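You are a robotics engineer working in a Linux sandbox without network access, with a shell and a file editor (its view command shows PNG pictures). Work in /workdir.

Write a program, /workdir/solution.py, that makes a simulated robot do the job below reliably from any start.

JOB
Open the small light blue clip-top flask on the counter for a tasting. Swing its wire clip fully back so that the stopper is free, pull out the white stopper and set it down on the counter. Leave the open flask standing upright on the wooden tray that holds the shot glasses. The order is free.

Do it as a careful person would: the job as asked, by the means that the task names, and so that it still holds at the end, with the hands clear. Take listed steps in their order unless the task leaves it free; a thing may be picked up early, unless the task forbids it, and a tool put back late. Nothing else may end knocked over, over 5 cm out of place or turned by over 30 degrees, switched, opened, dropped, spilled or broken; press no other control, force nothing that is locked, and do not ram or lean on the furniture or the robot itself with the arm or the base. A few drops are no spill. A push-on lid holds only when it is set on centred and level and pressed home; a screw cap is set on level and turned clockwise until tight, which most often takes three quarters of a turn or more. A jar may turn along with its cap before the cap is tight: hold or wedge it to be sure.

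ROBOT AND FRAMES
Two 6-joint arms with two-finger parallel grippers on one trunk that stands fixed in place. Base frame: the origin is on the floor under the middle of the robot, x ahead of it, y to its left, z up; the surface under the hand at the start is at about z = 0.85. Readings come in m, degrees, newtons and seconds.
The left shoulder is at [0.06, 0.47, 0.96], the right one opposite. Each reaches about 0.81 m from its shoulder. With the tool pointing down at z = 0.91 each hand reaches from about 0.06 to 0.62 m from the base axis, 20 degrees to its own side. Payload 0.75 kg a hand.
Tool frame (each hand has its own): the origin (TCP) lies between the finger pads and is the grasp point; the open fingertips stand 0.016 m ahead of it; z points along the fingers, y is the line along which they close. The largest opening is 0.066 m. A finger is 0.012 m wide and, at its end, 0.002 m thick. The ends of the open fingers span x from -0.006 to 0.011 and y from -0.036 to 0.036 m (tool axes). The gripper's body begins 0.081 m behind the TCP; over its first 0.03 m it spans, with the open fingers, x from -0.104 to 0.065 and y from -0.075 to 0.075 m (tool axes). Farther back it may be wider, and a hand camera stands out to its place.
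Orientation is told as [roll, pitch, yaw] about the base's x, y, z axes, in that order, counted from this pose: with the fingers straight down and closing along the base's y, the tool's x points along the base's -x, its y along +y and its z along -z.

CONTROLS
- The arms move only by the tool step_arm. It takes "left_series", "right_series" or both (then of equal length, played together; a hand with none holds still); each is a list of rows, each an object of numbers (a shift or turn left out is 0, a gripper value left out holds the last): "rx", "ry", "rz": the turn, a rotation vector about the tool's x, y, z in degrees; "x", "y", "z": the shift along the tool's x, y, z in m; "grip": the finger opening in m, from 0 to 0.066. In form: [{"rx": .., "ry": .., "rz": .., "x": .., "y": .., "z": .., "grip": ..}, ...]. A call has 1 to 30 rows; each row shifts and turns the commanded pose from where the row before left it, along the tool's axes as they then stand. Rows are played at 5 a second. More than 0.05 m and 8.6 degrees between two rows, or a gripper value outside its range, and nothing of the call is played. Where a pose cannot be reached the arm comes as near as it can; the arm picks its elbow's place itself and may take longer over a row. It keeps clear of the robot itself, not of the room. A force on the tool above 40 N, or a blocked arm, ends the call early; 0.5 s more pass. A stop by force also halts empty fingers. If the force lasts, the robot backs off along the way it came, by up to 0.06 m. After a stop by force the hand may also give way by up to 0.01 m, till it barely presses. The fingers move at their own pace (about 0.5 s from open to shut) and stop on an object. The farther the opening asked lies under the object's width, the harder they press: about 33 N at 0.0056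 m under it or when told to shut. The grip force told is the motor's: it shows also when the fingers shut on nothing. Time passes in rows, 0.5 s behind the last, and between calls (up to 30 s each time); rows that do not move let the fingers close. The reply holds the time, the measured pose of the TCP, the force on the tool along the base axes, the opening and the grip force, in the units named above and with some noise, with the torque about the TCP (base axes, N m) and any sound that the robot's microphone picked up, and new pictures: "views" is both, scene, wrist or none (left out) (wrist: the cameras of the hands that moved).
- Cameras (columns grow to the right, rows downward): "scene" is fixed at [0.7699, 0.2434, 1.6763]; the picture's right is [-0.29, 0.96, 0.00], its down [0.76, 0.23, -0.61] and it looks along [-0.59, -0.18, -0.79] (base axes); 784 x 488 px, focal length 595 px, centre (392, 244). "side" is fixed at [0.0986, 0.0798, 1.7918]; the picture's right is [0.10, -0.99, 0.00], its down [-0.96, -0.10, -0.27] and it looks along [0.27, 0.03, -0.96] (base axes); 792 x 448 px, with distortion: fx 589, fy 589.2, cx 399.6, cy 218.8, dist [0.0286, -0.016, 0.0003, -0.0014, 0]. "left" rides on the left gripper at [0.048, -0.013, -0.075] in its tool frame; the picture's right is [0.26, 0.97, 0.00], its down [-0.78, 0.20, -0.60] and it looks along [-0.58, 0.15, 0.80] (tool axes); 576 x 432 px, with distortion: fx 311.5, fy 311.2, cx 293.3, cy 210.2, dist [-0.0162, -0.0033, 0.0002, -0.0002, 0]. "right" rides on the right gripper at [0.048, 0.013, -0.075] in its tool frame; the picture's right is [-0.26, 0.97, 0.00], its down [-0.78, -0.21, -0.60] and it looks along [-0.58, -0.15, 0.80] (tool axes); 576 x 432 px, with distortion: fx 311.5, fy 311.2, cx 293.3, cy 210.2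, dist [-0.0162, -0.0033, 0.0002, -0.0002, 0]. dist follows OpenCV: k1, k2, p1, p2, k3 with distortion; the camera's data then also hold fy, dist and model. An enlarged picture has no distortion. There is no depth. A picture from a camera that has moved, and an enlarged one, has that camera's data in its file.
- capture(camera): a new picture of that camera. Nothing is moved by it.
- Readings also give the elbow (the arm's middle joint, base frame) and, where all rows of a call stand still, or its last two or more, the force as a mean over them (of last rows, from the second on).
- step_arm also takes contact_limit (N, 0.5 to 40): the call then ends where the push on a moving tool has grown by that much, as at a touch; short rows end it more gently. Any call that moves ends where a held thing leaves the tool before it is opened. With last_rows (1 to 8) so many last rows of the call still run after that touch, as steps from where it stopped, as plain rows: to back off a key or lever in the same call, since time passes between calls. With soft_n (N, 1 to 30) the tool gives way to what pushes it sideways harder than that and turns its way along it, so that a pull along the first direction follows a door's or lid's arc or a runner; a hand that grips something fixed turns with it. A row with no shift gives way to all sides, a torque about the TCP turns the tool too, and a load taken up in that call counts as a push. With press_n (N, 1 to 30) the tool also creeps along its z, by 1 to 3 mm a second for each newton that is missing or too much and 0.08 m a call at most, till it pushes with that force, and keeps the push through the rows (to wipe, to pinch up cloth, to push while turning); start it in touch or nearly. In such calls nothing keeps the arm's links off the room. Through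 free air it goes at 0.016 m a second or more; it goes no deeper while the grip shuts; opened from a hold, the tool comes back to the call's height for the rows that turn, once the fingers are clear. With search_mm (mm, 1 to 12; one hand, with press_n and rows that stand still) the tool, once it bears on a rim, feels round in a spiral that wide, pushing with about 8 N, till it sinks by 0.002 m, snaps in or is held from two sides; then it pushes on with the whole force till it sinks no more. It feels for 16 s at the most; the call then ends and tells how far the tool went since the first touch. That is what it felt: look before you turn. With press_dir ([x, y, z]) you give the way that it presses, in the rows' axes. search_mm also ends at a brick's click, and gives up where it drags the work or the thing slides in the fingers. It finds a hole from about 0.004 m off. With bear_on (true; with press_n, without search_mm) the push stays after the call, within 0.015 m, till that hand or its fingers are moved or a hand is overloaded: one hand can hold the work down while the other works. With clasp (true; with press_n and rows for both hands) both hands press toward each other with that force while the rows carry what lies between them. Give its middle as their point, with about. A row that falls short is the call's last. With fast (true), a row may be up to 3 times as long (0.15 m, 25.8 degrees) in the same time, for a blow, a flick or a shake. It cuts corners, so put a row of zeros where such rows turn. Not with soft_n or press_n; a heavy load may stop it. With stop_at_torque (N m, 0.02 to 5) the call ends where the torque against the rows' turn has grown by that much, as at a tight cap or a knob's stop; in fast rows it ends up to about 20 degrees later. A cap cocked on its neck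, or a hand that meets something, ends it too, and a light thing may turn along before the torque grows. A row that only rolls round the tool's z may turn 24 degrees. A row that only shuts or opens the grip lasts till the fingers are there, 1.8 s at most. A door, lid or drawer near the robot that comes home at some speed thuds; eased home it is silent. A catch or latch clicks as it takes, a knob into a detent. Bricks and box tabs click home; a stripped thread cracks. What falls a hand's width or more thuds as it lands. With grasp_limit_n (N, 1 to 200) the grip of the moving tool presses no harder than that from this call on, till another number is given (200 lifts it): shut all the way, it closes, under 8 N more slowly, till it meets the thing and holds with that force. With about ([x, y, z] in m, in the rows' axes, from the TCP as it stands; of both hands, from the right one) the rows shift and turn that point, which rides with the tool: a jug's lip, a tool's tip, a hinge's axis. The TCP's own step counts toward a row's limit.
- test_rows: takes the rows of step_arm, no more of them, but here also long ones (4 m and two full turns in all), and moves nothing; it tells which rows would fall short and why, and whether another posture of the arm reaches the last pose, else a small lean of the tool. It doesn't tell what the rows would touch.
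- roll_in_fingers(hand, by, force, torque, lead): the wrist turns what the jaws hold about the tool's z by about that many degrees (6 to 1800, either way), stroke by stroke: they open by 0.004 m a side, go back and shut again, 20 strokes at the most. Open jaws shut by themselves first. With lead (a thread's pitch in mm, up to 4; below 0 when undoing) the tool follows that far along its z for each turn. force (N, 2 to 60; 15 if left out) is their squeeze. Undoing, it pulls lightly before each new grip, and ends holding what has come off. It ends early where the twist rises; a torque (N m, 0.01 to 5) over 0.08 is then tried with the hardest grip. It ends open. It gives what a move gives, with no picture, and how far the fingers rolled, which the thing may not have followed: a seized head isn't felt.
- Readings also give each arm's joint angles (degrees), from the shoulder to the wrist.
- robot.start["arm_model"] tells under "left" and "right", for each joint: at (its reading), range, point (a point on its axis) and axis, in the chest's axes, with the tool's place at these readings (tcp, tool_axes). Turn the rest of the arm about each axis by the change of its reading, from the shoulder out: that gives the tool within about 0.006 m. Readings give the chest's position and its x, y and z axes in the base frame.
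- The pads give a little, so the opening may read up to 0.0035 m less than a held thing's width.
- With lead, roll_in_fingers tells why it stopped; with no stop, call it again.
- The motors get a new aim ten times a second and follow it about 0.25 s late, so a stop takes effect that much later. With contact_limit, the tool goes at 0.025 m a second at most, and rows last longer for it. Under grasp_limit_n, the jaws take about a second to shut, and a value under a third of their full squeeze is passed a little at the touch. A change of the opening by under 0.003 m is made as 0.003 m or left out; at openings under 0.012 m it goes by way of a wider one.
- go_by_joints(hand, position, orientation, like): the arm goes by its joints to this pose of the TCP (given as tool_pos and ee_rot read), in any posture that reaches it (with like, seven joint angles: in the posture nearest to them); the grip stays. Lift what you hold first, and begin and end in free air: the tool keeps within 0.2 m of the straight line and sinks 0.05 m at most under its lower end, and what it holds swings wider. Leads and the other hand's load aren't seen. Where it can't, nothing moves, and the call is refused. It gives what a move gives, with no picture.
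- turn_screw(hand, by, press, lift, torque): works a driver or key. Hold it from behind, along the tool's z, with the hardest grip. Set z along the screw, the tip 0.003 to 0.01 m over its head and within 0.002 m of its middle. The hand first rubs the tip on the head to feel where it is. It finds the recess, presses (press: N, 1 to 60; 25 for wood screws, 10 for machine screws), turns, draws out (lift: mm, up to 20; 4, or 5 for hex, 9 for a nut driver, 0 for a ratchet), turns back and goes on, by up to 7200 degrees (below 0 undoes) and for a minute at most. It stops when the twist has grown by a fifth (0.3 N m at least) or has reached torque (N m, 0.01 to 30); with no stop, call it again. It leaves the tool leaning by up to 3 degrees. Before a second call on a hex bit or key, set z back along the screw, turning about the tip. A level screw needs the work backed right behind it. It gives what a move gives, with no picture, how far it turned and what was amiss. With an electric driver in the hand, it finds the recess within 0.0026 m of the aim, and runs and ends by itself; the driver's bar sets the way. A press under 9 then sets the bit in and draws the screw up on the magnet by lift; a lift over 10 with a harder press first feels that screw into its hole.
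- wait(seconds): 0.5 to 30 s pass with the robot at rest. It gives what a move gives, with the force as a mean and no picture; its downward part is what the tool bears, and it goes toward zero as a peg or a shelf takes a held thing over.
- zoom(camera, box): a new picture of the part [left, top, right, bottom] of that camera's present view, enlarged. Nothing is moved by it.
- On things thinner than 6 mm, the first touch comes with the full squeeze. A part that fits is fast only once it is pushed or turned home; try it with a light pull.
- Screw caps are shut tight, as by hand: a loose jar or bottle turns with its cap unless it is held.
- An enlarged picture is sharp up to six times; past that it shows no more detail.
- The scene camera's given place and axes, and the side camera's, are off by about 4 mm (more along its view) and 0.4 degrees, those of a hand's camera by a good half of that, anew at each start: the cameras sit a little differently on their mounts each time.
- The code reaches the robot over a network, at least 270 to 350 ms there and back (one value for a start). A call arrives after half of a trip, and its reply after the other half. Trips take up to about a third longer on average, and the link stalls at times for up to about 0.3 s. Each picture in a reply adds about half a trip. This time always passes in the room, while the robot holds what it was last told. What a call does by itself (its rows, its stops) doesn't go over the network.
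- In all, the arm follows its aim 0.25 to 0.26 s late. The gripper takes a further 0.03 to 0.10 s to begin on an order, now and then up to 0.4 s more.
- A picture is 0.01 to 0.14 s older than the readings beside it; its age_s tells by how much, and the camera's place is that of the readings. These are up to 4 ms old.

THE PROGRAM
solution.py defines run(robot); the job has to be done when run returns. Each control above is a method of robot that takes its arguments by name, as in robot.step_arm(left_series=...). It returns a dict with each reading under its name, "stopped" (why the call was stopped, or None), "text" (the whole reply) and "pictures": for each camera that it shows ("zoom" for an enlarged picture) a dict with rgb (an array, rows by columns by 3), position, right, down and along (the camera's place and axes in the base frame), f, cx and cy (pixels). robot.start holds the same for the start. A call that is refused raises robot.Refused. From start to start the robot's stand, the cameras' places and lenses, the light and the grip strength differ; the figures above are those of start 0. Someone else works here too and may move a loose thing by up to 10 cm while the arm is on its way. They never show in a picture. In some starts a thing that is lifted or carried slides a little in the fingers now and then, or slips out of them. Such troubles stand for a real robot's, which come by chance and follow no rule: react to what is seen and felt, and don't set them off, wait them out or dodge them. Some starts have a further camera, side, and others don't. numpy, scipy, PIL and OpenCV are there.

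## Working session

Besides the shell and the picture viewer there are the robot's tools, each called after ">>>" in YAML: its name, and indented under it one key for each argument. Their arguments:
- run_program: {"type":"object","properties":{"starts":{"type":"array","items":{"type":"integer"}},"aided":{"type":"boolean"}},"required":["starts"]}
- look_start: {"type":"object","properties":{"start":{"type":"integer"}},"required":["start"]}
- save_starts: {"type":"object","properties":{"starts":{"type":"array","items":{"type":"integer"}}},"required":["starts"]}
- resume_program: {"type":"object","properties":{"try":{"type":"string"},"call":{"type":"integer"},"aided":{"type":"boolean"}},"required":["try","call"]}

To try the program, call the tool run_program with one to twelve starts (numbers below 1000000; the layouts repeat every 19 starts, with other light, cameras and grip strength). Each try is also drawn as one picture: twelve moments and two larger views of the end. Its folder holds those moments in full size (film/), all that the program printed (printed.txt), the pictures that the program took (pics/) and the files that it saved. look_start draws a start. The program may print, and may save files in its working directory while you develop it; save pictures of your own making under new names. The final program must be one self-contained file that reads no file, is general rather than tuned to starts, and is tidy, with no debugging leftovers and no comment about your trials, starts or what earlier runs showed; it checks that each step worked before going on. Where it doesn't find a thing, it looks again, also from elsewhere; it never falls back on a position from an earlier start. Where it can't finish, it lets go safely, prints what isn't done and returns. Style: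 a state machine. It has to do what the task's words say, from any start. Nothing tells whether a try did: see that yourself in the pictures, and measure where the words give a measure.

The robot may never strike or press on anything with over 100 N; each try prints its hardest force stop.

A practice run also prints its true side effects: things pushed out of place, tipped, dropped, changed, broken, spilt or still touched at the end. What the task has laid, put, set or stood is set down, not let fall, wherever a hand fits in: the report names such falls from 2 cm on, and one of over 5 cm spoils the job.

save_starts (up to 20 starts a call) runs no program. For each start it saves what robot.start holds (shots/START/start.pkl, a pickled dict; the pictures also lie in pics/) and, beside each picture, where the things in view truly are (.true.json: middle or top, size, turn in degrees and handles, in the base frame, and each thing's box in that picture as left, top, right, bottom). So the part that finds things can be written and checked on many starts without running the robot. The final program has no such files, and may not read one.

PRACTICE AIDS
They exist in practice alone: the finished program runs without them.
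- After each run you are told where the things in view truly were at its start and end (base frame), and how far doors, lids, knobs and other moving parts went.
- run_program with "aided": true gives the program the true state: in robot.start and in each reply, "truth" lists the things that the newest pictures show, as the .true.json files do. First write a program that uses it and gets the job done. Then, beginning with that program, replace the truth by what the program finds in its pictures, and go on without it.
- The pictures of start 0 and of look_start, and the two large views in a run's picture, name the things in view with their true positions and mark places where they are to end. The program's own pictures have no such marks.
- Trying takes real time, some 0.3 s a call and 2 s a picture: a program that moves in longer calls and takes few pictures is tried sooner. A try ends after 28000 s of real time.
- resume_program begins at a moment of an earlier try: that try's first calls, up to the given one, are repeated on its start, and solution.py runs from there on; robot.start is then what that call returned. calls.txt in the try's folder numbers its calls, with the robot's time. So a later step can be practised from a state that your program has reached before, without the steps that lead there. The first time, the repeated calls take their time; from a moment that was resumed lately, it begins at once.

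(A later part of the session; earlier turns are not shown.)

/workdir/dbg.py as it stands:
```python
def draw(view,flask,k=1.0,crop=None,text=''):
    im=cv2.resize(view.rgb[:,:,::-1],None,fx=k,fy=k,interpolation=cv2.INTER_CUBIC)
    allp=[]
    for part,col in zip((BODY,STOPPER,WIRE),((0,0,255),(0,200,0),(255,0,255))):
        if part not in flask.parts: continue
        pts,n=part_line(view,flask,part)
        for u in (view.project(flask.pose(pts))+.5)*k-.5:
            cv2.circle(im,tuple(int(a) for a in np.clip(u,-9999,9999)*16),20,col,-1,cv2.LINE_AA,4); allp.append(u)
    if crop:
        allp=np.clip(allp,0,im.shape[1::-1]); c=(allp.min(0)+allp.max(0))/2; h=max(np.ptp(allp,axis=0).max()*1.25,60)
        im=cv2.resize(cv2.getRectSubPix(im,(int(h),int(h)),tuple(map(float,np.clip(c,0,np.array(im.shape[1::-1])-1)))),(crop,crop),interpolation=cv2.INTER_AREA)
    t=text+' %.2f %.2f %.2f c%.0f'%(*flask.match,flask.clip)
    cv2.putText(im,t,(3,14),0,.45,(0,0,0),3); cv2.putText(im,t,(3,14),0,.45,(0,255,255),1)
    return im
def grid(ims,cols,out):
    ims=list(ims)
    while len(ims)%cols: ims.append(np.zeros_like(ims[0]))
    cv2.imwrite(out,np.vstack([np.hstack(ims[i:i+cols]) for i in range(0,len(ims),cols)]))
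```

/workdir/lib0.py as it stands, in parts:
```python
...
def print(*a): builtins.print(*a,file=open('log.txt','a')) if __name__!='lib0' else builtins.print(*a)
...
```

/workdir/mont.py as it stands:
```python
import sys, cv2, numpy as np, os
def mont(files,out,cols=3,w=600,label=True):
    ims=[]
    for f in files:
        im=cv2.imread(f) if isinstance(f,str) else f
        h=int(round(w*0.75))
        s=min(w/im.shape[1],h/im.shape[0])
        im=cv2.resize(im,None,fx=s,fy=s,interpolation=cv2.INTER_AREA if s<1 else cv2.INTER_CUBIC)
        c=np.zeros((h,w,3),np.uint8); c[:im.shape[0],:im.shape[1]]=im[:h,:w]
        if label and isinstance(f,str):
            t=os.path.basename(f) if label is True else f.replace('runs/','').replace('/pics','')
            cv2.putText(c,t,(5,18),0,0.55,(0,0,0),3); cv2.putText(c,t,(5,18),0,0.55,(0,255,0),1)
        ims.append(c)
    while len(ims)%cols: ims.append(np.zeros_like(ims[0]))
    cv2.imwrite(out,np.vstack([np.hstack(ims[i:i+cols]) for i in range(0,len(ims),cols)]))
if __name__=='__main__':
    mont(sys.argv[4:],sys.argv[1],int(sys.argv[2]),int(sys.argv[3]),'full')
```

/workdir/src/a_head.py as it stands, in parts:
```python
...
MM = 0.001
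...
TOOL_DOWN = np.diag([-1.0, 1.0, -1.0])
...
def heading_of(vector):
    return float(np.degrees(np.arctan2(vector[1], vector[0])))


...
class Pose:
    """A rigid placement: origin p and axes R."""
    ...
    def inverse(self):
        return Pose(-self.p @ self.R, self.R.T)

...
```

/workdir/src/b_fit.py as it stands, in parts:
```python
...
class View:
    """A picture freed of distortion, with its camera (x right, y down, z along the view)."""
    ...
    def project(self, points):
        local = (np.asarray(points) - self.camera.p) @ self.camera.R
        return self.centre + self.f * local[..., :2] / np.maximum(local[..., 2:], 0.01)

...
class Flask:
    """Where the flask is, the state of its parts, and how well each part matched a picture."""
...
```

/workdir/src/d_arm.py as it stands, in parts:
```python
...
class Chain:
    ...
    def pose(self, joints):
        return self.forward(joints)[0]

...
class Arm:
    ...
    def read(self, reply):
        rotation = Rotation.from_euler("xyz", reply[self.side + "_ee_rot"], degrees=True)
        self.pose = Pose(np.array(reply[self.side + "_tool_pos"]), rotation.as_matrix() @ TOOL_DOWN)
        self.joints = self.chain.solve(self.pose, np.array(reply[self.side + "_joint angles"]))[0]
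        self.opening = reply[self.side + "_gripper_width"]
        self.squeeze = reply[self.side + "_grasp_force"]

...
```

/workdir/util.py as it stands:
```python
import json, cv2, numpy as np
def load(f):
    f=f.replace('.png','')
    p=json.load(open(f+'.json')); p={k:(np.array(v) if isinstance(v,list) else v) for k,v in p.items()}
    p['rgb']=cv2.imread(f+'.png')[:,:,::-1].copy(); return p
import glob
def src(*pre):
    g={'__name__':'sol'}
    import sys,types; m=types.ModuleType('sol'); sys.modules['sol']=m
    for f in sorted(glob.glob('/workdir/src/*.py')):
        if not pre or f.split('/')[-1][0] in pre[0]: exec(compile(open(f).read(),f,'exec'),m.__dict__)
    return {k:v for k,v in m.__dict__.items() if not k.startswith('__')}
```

```bash
cd /workdir && for s in 0 2 7; do echo "=== $s"; cut -c1-150 runs/019_start$s/log.txt | grep -B6 -A30 "touch at" | grep -v "^    F"; done; python3 mont.py tmp/m.png 3 560 $(for s in 0 2 7; do ls runs/019_start$s/pics/*right.png | tail -4 | head -3; done)
```

```text
=== 0
27 t44 R2 [366 -69 1032] F[6 6 4] w57.9 g0.0 | f[386 -61 920] y-90 t1 c0.0 s[388 -62 992] 
   look in dtop [-0.  -0.3  0.4] drot [-0.5  0.3 -0.3] [0.11 0.56 0.48] clip -0 top in tool [ 16.9 -25.1  24.3]
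30 t47 R2 [366 -68 1029] F[2 2 6] w57.9 g0.0 | f[386 -61 920] y-90 t1 c0.0 s[388 -62 992] 
31 t48 R2 [366 -69 1026] F[2 2 6] w57.9 g0.0 | f[386 -61 920] y-90 t1 c0.0 s[388 -62 992] 
32 t49 R2 [366 -69 1025] F[2 2 8] w57.9 g0.1 | f[386 -61 920] y-90 t1 c0.0 s[388 -62 992] 
33 t50 R2 [366 -68 1024] F[4 4 10] w57.9 g0.0 | f[386 -61 920] y-90 t1 c0.0 s[388 -62 992] 
touch at [ 24.8   5.5 165.5]
35 t53 L4 [382 -80 960] F[-12 6 0] w15.0 g32.7 R4 [365 -68 1024] F[2 -0 -1] w58.6 g1.8 | f[388 -59 920] y-90 t2 c0.1 s[390 -60 992] 
36 t54 L3 [383 -80 960] F[-11 4 2] w15.0 g33.1 R3 [365 -68 1024] F[13 4 2] w58.9 g2.8 | f[389 -59 920] y-90 t2 c0.1 s[390 -60 992] 
37 t56 L3 [383 -80 960] F[-13 1 3] w15.0 g33.0 R3 [365 -67 1024] F[12 0 0] w59.2 g3.7 | f[389 -59 920] y-90 t2 c0.2 s[390 -59 992] 
38 t57 L3 [384 -79 961] F[-14 2 3] w15.0 g32.6 R3 [364 -67 1024] F[13 2 2] w59.5 g4.5 | f[392 -58 920] y-89 t4 c0.3 s[391 -59 992] 
39 t59 L3 [390 -77 961] F[-13 0 3] w15.0 g32.0 R3 [360 -65 1024] F[8 -0 -2] w59.5 g4.7 | f[397 -55 920] y-87 t4 c16.1 s[396 -56 992] 
42 t62 L6 [389 -77 961] F[-5 4 -2] w15.0 g32.6 R6 [361 -66 1025] F[6 6 1] w58.2 g0.7 | f[397 -56 921] y-88 t3 c15.5 s[396 -56 992] 
43 t63 R3 [371 -78 1044] F[-2 0 -8] w57.9 g0.2 | f[396 -56 921] y-88 t3 c15.2 s[396 -56 992] 
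=== 2
36 t56 R2 [419 -72 1032] F[18 10 3] w58.0 g0.1 | f[436 -61 920] y-89 t0 c0.0 s[439 -61 992] 
   look in dtop [-0.1 -0.4  0.2] drot [-0.4  0.3 -0.5] [0.13 0.6  0.49] clip -0 top in tool [ 15.6 -24.4  26.1]
39 t59 R2 [419 -72 1029] F[-2 -1 3] w58.0 g0.1 | f[436 -61 920] y-89 t0 c0.0 s[439 -61 992] 
40 t60 R2 [419 -71 1028] F[3 2 6] w58.0 g0.1 | f[436 -61 920] y-89 t0 c0.0 s[439 -61 992] 
41 t62 R2 [419 -71 1025] F[6 2 8] w58.0 g0.1 | f[436 -61 920] y-89 t0 c0.0 s[439 -61 991] 
42 t63 R2 [420 -71 1025] F[6 2 11] w57.7 g0.1 | f[436 -60 920] y-89 t0 c0.0 s[440 -60 991] 
touch at [ 23.6   7.3 166.7]
44 t65 L4 [445 -78 965] F[3 -9 4] w14.4 g25.0 R4 [418 -68 1025] F[16 6 5] w58.6 g1.3 | f[437 -60 920] y-89 t1 c0.0 s[442 -60 992] 
45 t67 L3 [445 -77 965] F[-2 -4 4] w14.4 g24.3 R3 [418 -68 1025] F[11 2 2] w58.9 g1.9 | f[437 -60 920] y-88 t1 c0.1 s[442 -59 992] 
46 t68 L3 [445 -77 965] F[-1 -8 4] w14.4 g24.7 R3 [417 -68 1025] F[14 2 4] w59.3 g3.8 | f[438 -60 920] y-88 t1 c0.1 s[442 -59 992] 
47 t70 L3 [445 -77 965] F[-16 2 3] w14.2 g24.6 R3 [417 -67 1025] F[9 -1 -1] w59.8 g5.3 | f[438 -60 920] y-87 t1 c0.2 s[442 -59 992] 
48 t71 L3 [446 -77 965] F[-18 1 2] w14.2 g24.0 R3 [417 -67 1025] F[25 7 7] w59.9 g5.4 | f[438 -60 920] y-87 t1 c0.2 s[442 -59 992] 
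50 t73 L3 [446 -77 965] F[-20 0 2] w14.2 g24.0 R3 [416 -67 1025] F[23 4 5] w60.5 g7.7 | f[438 -59 920] y-85 t1 c0.3 s[441 -58 992] 
51 t75 L3 [449 -75 965] F[-3 -9 4] w14.3 g24.3 R3 [413 -64 1026] F[14 5 3] w59.2 g0.8 | f[443 -57 920] y-83 t3 c10.3 s[444 -55 992] 
52 t77 L3 [453 -73 965] F[-15 -5 2] w14.0 g23.4 R3 [411 -63 1026] F[22 4 1] w61.0 g8.4 | f[446 -56 920] y-81 t2 c17.9 s[448 -53 992] 
54 t80 L7 [453 -73 966] F[1 -1 -1] w13.8 g22.9 R7 [412 -63 1026] F[10 6 2] w58.6 g0.8 | f[446 -56 921] y-81 t2 c19.1 s[449 -53 992] 
55 t82 R3 [418 -75 1044] F[-2 1 -9] w58.3 g0.0 | f[445 -57 921] y-81 t2 c19.0 s[448 -54 993] 
=== 7
25 t42 R2 [467 -12 1022] F[15 11 0] w58.0 g0.1 | f[487 -10 920] y-90 t0 c0.0 s[490 -10 991] 
26 t44 R2 [467 -11 1023] F[21 16 3] w58.0 g0.0 | f[487 -10 920] y-90 t0 c0.0 s[490 -10 991] 
   look in dtop [0.6 0.2 0.2] drot [ 0.9 -0.4 -0.1] [0.2  0.57 0.5 ] clip -0 top in tool [ 14.5 -25.1  25.7]
29 t47 R2 [467 -11 1021] F[0 0 4] w58.0 g0.1 | f[487 -10 920] y-90 t0 c0.0 s[490 -10 991] 
30 t48 R2 [467 -10 1021] F[6 5 8] w58.0 g0.1 | f[487 -10 920] y-90 t0 c0.0 s[490 -10 991] 
31 t49 R2 [468 -9 1020] F[9 6 10] w58.0 g0.3 | f[487 -10 920] y-90 t0 c0.0 s[490 -10 991] 
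touch at [ 24.3   5.4 170.4]
33 t51 L4 [498 -24 973] F[3 -6 2] w13.0 g33.0 R4 [464 -6 1022] F[-3 -5 -3] w58.7 g2.2 | f[488 -10 920] y-89 t0 c0.1 s[492 -9 992] 
34 t53 L3 [499 -23 973] F[-2 -5 0] w13.0 g33.6 R3 [464 -5 1022] F[-2 -5 -3] w58.9 g2.4 | f[490 -9 920] y-88 t1 c0.1 s[493 -8 992] 
35 t54 L3 [499 -23 973] F[-10 -1 0] w13.0 g33.1 R3 [464 -5 1022] F[18 7 5] w59.0 g3.4 | f[490 -9 920] y-88 t1 c0.1 s[493 -8 992] 
36 t56 L3 [500 -22 973] F[-19 3 -0] w13.0 g33.3 R3 [463 -4 1021] F[10 1 0] w59.2 g3.8 | f[490 -8 920] y-87 t1 c0.2 s[493 -8 992] 
37 t57 L3 [500 -22 973] F[-13 -3 1] w13.0 g33.3 R3 [462 -4 1021] F[2 -8 -3] w59.6 g5.4 | f[490 -8 920] y-86 t1 c0.2 s[493 -7 992] 
39 t59 L3 [500 -22 973] F[-12 -4 2] w13.0 g32.8 R3 [462 -3 1021] F[6 -6 -3] w59.9 g6.9 | f[491 -7 920] y-83 t1 c0.3 s[492 -7 992] 
40 t61 L3 [501 -21 972] F[-13 -5 1] w12.8 g33.5 R3 [462 -3 1021] F[15 -0 -1] w60.5 g8.1 | f[492 -7 920] y-79 t2 c0.3 s[493 -6 992] 
41 t62 L3 [501 -21 972] F[-15 -5 1] w12.8 g33.0 R3 [461 -2 1021] F[25 4 4] w60.8 g9.1 | f[492 -7 920] y-78 t2 c0.4 s[493 -6 992] 
42 t64 L3 [501 -21 972] F[-12 -9 4] w12.8 g32.8 R3 [461 -2 1021] F[33 8 7] w60.8 g9.8 | f[492 -7 920] y-78 t2 c0.4 s[493 -6 992] 
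43 t66 L3 [505 -18 973] F[-23 -2 0] w12.8 g33.0 R3 [455 2 1020] F[15 -3 -2] w61.6 g10.2 | f[496 -3 920] y-76 t1 c15.3 s[498 -2 992] 
45 t68 L8 [506 -18 973] F[10 -7 -0] w12.4 g32.5 R8 [456 3 1023] F[-3 -3 -3] w58.5 g0.2 | f[496 -4 921] y-76 t1 c15.7 s[499 -1 992] 
46 t70 R3 [464 -6 1043] F[-1 2 -8] w58.3 g0.0 | f[496 -4 921] y-76 t1 c15.7 s[499 -1 993] 
```

View /workdir/tmp/m.png

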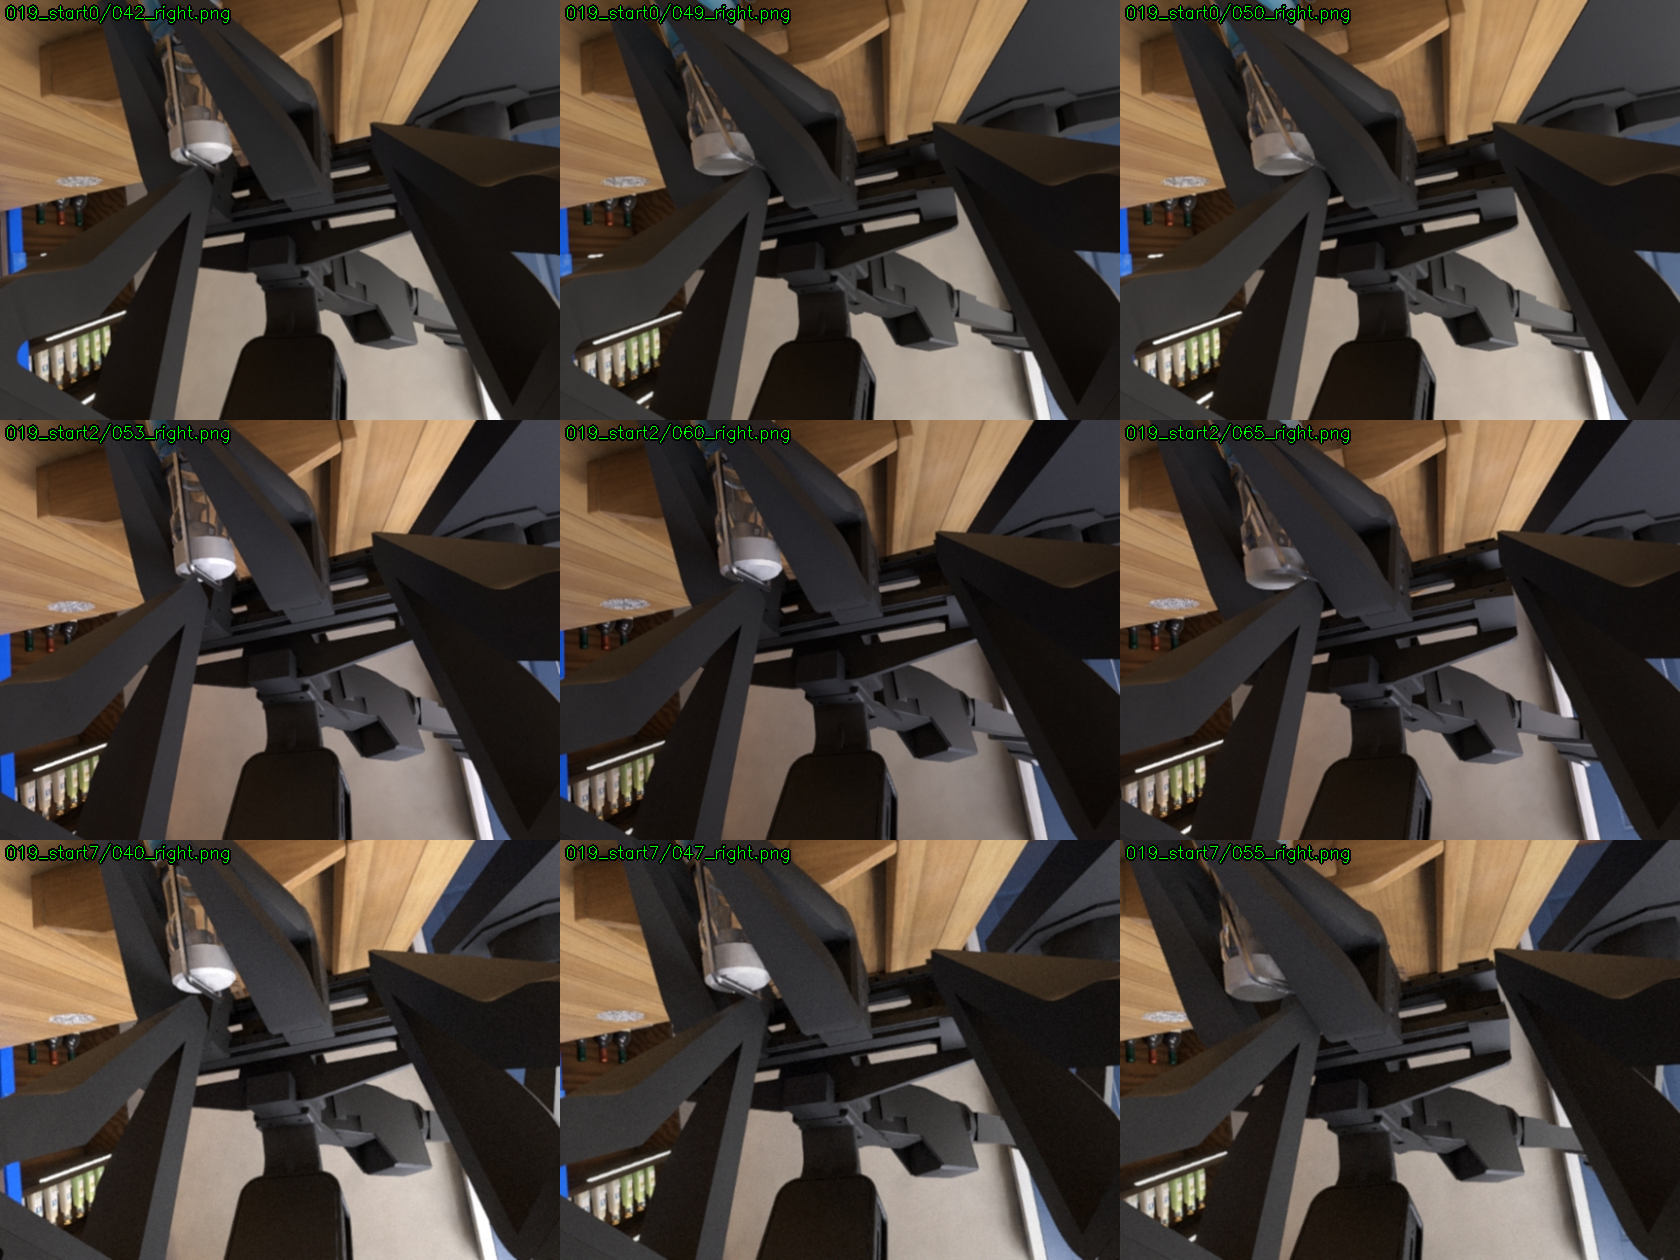

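```bash
cd /workdir && cat > t12.py <<'EOF'
from util import *; globals().update(src('abd')); exec(open('dbg.py').read())
import pickle
np.set_printoptions(suppress=True,linewidth=200,precision=1)
def L(f):
    d=pickle.load(open(f,'rb')); vs=[View({**p,'rgb':cv2.imdecode(p['rgb'],1)}) for p in d['pics']]
    F=lambda t:Flask(Pose(t[0],t[1]),t[2],t[3]); return d,vs,F(d['fit']),Pose(*d['tool'])
if __name__=='__main__':
    ims=[]
    fs=[sorted(glob.glob('runs/019_start%d/look*.pkl'%s))[-1] for s in (0,7)]
    for r in ('017_start5','016_start3'):
        a=[(f,pickle.load(open(f,'rb'))['tag']) for f in sorted(glob.glob('runs/%s/look*.pkl'%r))]
        fs+=[f for f,t in a if t=='held']
    fs+=['runs/017_start0/look003.pkl','runs/017_start0/look065.pkl','runs/017_start0/look061.pkl']
    for f in fs[:6]:
        d,vs,fl,tool=L(f); v=vs[0]; im=draw(v,fl,1.1,None,f[5:])
        for sy in (-1,1):
            for q in ([.008,.013],[-.0025,.016]):
                P=tool([q[0],sy*d['opening']/2,q[1]]); cv2.circle(im,tuple(int(a) for a in v.project(P)*1.1),2,(0,255,255),-1)
        T=fl.pose.inverse()@tool; print(f,T.p*1000,heading_of(T.R[:,2]),np.degrees(np.arcsin(-T.R[2,2])),d['opening'])
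        ims.append(im[::-1,::-1])
    grid(ims,3,'tmp/m.png')
EOF
python3 t12.py
```

```text
runs/019_start0/look029.pkl [ 25.3   6.  173.3] -89.91140263368179 44.04432204175647 0.0579
runs/019_start7/look028.pkl [ 24.7   6.8 173.6] -88.84005539644683 47.388782438733934 0.058
runs/017_start5/look065.pkl [ 0.3 -6.1 98.8] 100.49458288283323 28.632442428124477 0.0262
runs/016_start3/look058.pkl [ 3.4 -8.1 97.3] 104.92322727281136 29.27105604549613 0.0274
runs/017_start0/look003.pkl [-10.2 -76.1 121.2] 97.58955754713298 25.37549305835972 0.0659
runs/017_start0/look065.pkl [-1.5 -6.5 98.2] 92.24881025478759 26.78503979206829 0.0259
```

View /workdir/tmp/m.png

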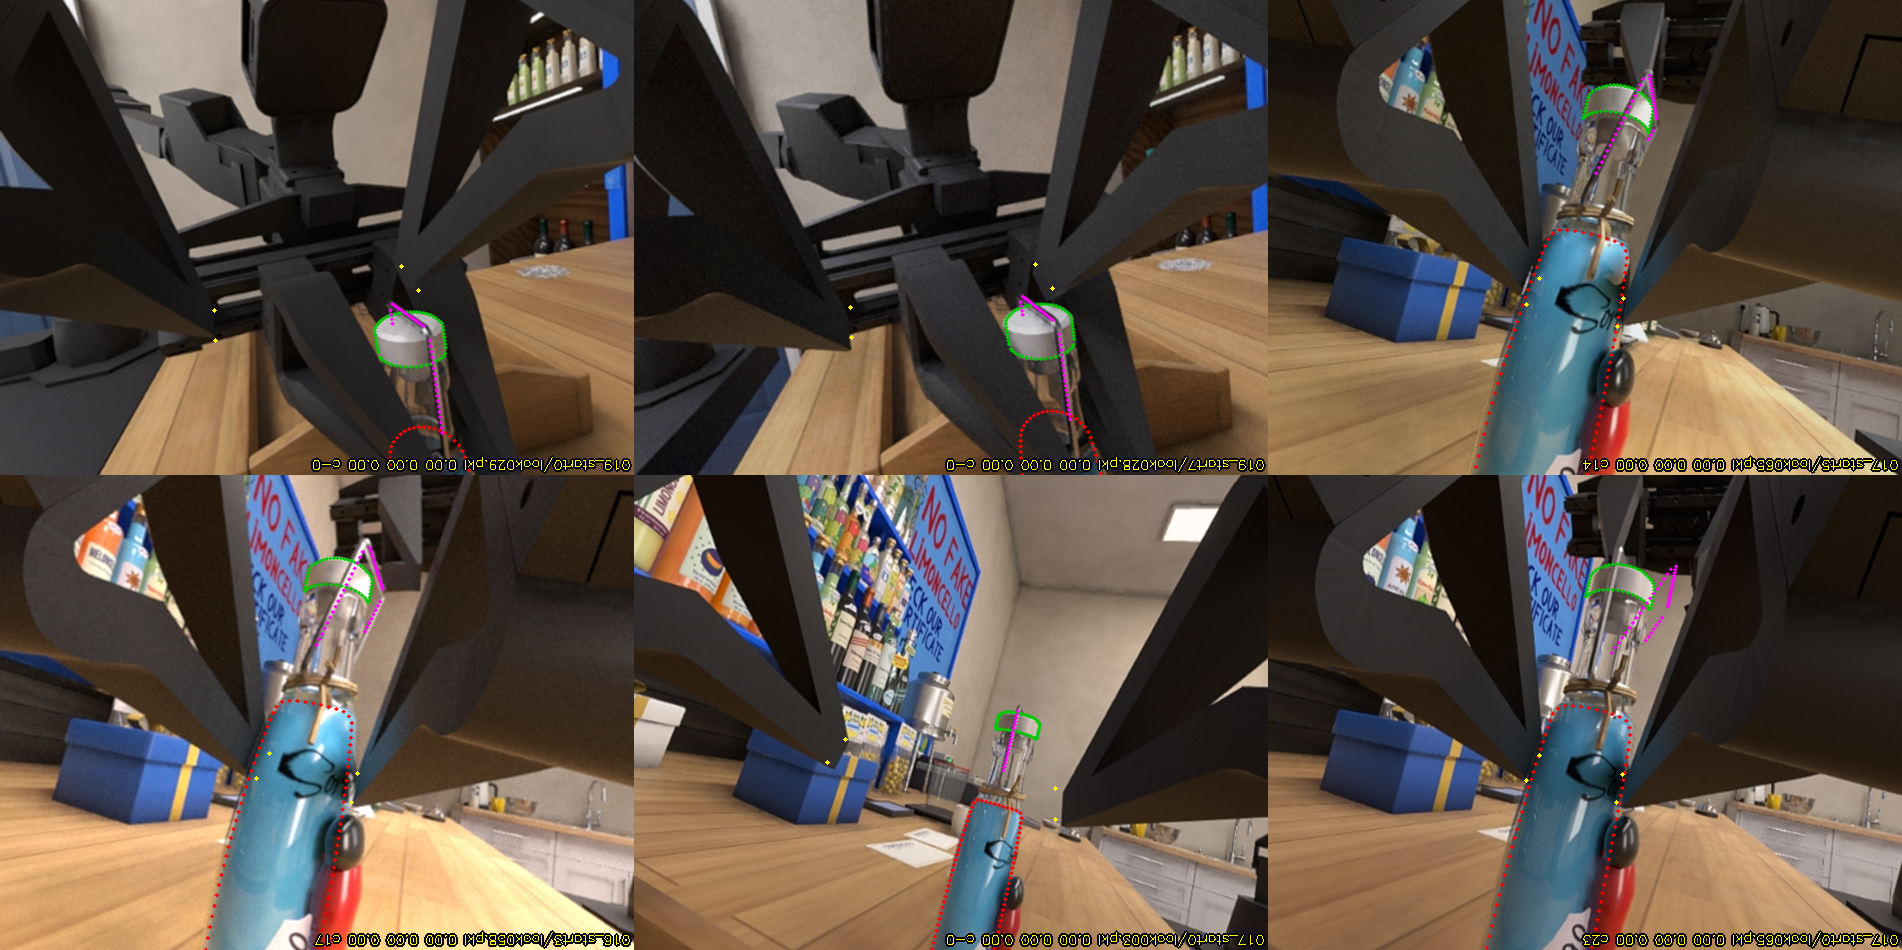

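```bash
cd /workdir && cat > t13.py <<'EOF'
from util import *; globals().update(src('abd')); exec(open('dbg.py').read())
import pickle
ims=[]
for s in (0,5,7,10,12,16):
    st=pickle.load(open('shots/%d/start.pkl'%s,'rb'))
    for side in ('left','right'):
        v=View(st['pictures'][side]); tool=Pose(np.array(st[side+'_tool_pos']),Rotation.from_euler('xyz',st[side+'_ee_rot'],degrees=True).as_matrix()@TOOL_DOWN)
        im=v.rgb[:,:,::-1].copy(); im=(255*(im/255)**.7).astype(np.uint8)
        for sy in (-1,1):
            for q in ([.008,.013],[-.0025,.016]):
                cv2.circle(im,tuple(int(round(a)) for a in v.project(tool([q[0],sy*.033,q[1]]))),2,(0,255,255),-1)
        print(s,side,np.round(tool.inverse()(v.camera.p)*1000,1),np.round(tool.R.T@v.camera.R[:,2],3),round(v.f))
        ims.append(cv2.resize(im,None,fx=.8,fy=.8,interpolation=cv2.INTER_AREA))
grid(ims,4,'tmp/m.png')
EOF
python3 t13.py
```

```text
0 left [ 47.  -12.9 -74.9] [-0.576  0.152  0.803] 312
0 right [ 47.1  13.1 -74.6] [-0.576 -0.153  0.803] 312
5 left [ 47.1 -13.  -75.4] [-0.577  0.153  0.803] 312
5 right [ 47.1  13.  -74.5] [-0.577 -0.153  0.802] 312
7 left [ 47.1 -12.6 -75.4] [-0.578  0.153  0.802] 312
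7 right [ 47.1  13.2 -74.9] [-0.578 -0.153  0.802] 312
10 left [ 47.2 -13.2 -75.2] [-0.576  0.155  0.803] 312
10 right [ 47.   13.3 -74.7] [-0.577 -0.153  0.803] 312
12 left [ 46.8 -13.2 -75.3] [-0.577  0.152  0.802] 312
12 right [ 47.2  13.2 -74.7] [-0.578 -0.152  0.802] 312
16 left [ 47.  -12.9 -74.9] [-0.577  0.152  0.802] 312
16 right [ 47.2  13.3 -74.6] [-0.577 -0.153  0.802] 312
```

View /workdir/tmp/m.png

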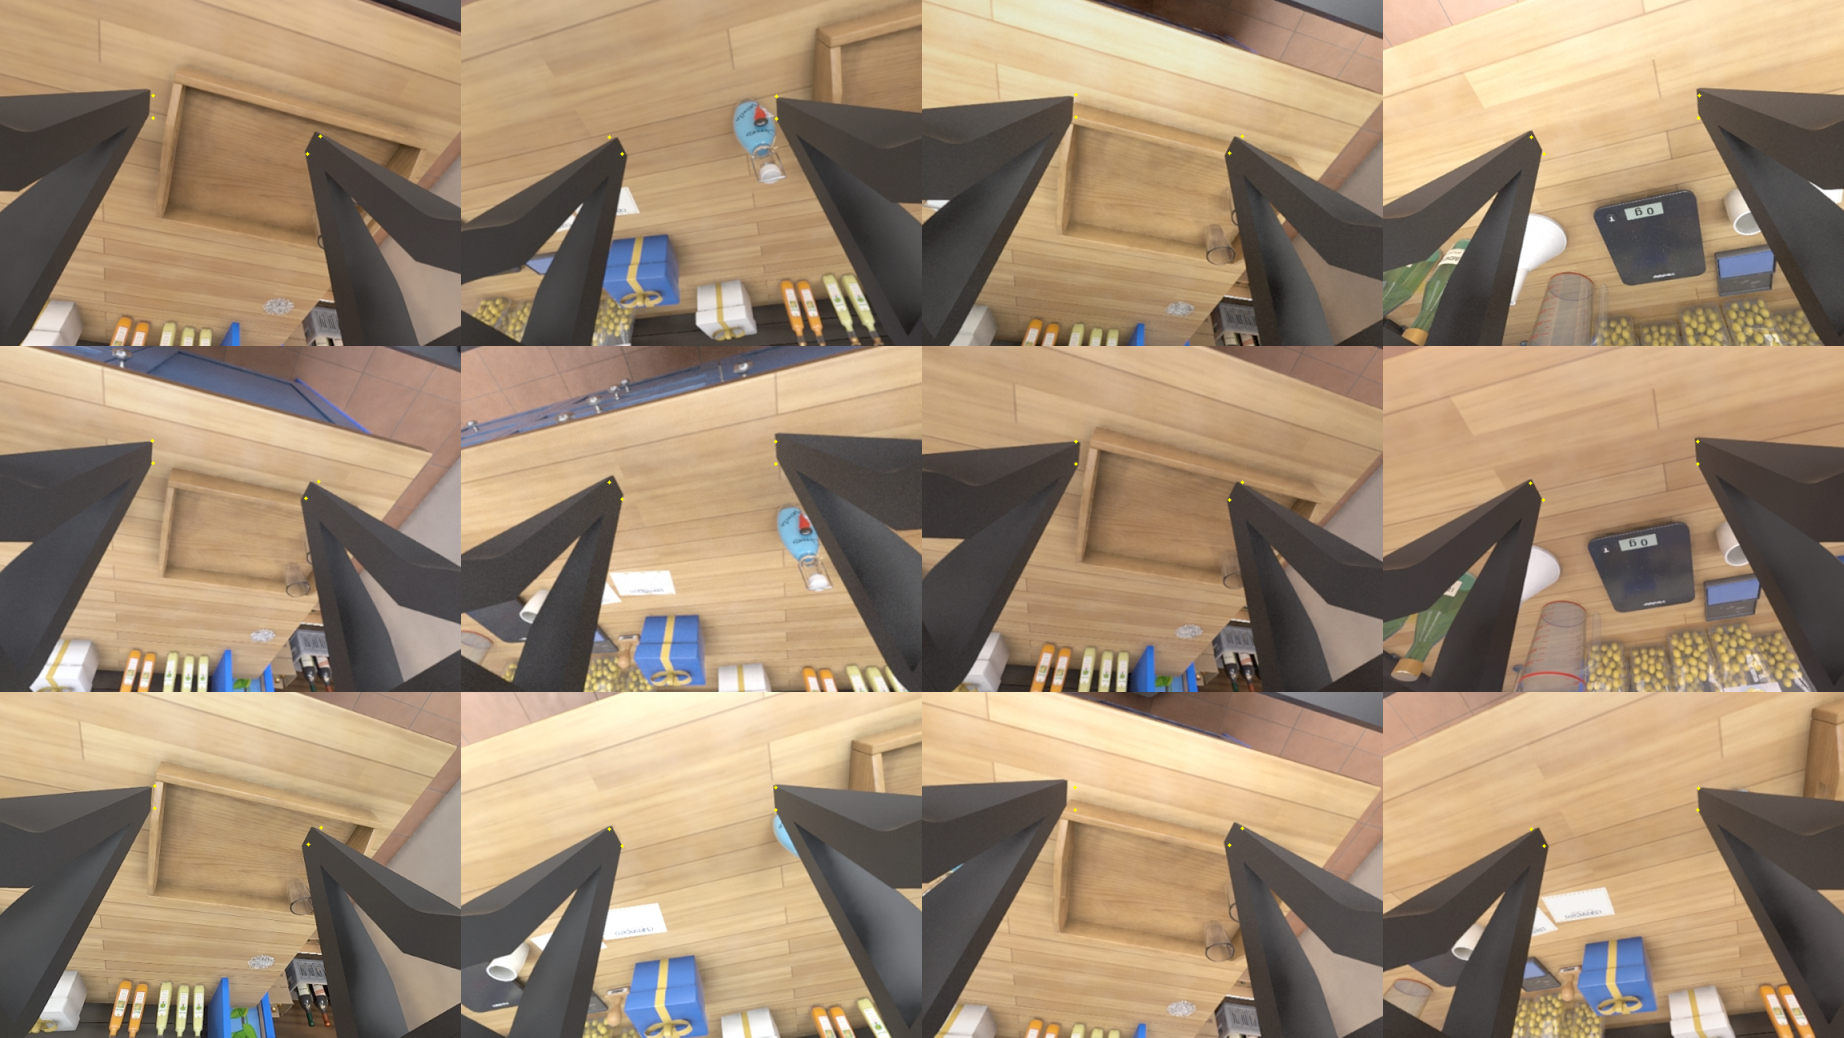

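```bash
cd /workdir && cat > t14.py <<'EOF'
from util import *; globals().update(src('abd')); exec(open('dbg.py').read())
import pickle
from scipy.optimize import least_squares
from scipy.ndimage import distance_transform_edt, map_coordinates
np.set_printoptions(suppress=True,linewidth=200,precision=1)
D=[]
for s in range(20):
    st=pickle.load(open('shots/%d/start.pkl'%s,'rb'))
    for side in ('left','right'):
        v=View(st['pictures'][side]); tool=Pose(np.array(st[side+'_tool_pos']),Rotation.from_euler('xyz',st[side+'_ee_rot'],degrees=True).as_matrix()@TOOL_DOWN)
        r=v.rgb[...,0].astype(float); th=(np.median(r[:100])+np.median(r[160:220,:30] if side=='left' else r[160:220,-30:]))/2; m=r<th
        sd=np.where(m,.5-distance_transform_edt(m),distance_transform_edt(~m)-.5); D.append((v,tool,cv2.GaussianBlur(sd,(0,0),.7),np.array([1,1 if side=='right' else -1,1])))
def model(q):
    P=np.zeros((2,4,3)); P[0,:,1]=33; P[1,:,1]=-33; q=q.reshape(2,6)
    P[:,0,0]=q[:,0]; P[:,0,2]=-8; P[:,0,1]*=41/33; P[:,1,0]=q[:,1]; P[:,1,2]=q[:,2]; P[:,2,0]=q[:,3]; P[:,2,2]=q[:,4]; P[:,3,0]=q[:,5]; P[:,3,2]=-10
    return P
def pts(P): return np.vstack([np.linspace(f[i],f[i+1],n+2)[1:-1] for f in P for i,n in enumerate((14,7,14))])
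def res(x):
    p=pts(model(x[:12])); T=x[12:].reshape(-1,3); out=[]
    for (v,tool,sd,m),t in zip(D,T):
        u=v.project(tool((p-t)*m*MM)); out.append(map_coordinates(sd,u.T[::-1],order=1))
    return np.concatenate(out+[T.ravel()/3,T.mean(0)*30])
x0=np.r_[[18,8,13,-2.5,16,-10]*2,np.zeros(3*len(D))]
r=least_squares(res,x0,loss='soft_l1',f_scale=1.,max_nfev=30); r=least_squares(res,r.x,loss='cauchy',f_scale=1.,max_nfev=20)
print(model(r.x[:12])); T=r.x[12:].reshape(-1,3); print(T.T, T.std(0),T.mean(0)); R=res(r.x)[:70*len(D)].reshape(len(D),70); print(np.median(np.abs(R),1).round(2)); print(np.median(R[::2],0)); print(np.median(R[1::2],0))
EOF
python3 t14.py
```

```text
[[[ 14.1  41.   -8. ]
  [  9.1  33.   13.9]
  [ -1.5  33.   14.9]
  [ -3.7  33.  -10. ]]

 [[ 13.2 -41.   -8. ]
  [  7.2 -33.   17.9]
  [ -3.4 -33.   18. ]
  [ -9.2 -33.  -10. ]]]
[[-1.   2.4  4.1  2.6 -1.4 -1.7 -1.   0.3 -2.3  0.4  1.6 -2.  -1.  -2.   2.3 -1.5  1.8  0.2 -0.4 -1.4  1.8 -0.9 -1.4 -3.7  1.9 -0.2  0.4 -0.6 -1.7 -1.8  1.4  0.4 -1.2  1.6  1.4  1.9  0.5  0.9 -0.1
  -0.6]
 [-1.2 -0.2  2.  -0.8 -1.4 -0.5  0.3 -1.  -1.   1.2 -0.8  0.6  1.9  1.1 -0.6 -0.2  0.3  1.9  0.3  1.1  0.9  1.  -0.4 -2.2 -1.2  0.8  1.  -1.3  1.3 -0.2  0.3 -0.8 -2.7 -0.2 -0.4 -1.3 -1.   1.1 -0.2
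   2.4]
 [ 0.7 -1.2 -4.7 -1.1 -1.9  1.2  1.9  2.2  2.2 -1.1  0.6  0.8  2.3  4.3 -0.8 -0.4 -1.1 -1.3  2.3  0.2 -2.4  0.8  5.3  6.1 -1.  -0.   2.5 -2.2 -4.2  0.2 -3.9 -2.7  1.3 -1.4 -1.  -3.9  0.  -0.5  1.7
   0.2]] [1.7 1.2 2.4] [ 0. -0. -0.]
[0.2 0.2 0.3 0.1 0.2 0.4 0.3 0.3 0.2 0.4 0.2 0.1 0.2 0.3 0.2 0.2 0.2 0.2 0.1 0.2 0.3 0.2 0.2 0.4 0.2 0.2 0.2 0.2 0.2 0.2 0.2 0.2 0.2 0.1 0.2 0.5 0.2 0.1 0.3 0.5]
[ 0.1  0.2  0.1 -0.1  0.   0.   0.2 -0.1 -0.   0.1 -0.  -0.2 -0.1  0.5 -0.2 -0.1 -0.1 -0.1 -0.1  0.2  0.1 -0.1  0.  -0.   0.   0.1  0.   0.1 -0.  -0.   0.1  0.   0.   0.   0.1 -0.3 -0.2 -0.3 -0.2
 -0.  -0.1 -0.  -0.1 -0.1 -0.2 -0.2 -0.1 -0.   0.1  0.1  0.1  0.1 -0.1  0.2  0.  -0.  -0.   0.1  0.  -0.   0.   0.  -0.1 -0.1 -0.1 -0.1 -0.1 -0.1 -0.1 -0.1]
[-0.2 -0.1  0.  -0.   0.  -0.  -0.1  0.   0.  -0.  -0.2 -0.3 -0.1  0.4 -0.  -0.1  0.1  0.1  0.1  0.  -0.1  0.1 -0.  -0.1  0.   0.  -0.1 -0.1  0.  -0.  -0.1 -0.1 -0.1 -0.1 -0.  -0.   0.1  0.1  0.
  0.1  0.1  0.1  0.1  0.1  0.1  0.   0.   0.   0.1 -0.1 -0.2 -0.1 -0.1 -0.1 -0.1 -0.1  0.1  0.  -0.   0.   0.1  0.1  0.  -0.   0.1  0.1  0.   0.2  0.1  0.2]
```

```bash
cd /workdir && python3 mont.py tmp/m.png 4 480 $(for s in 0 1 2 3 4 5 6 7 8 9 10 11 12 13 14 15; do echo shots/$s/pics/*scene.png; done); ls shots/*/pics/*side.png | wc -l
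```

```text
20
```

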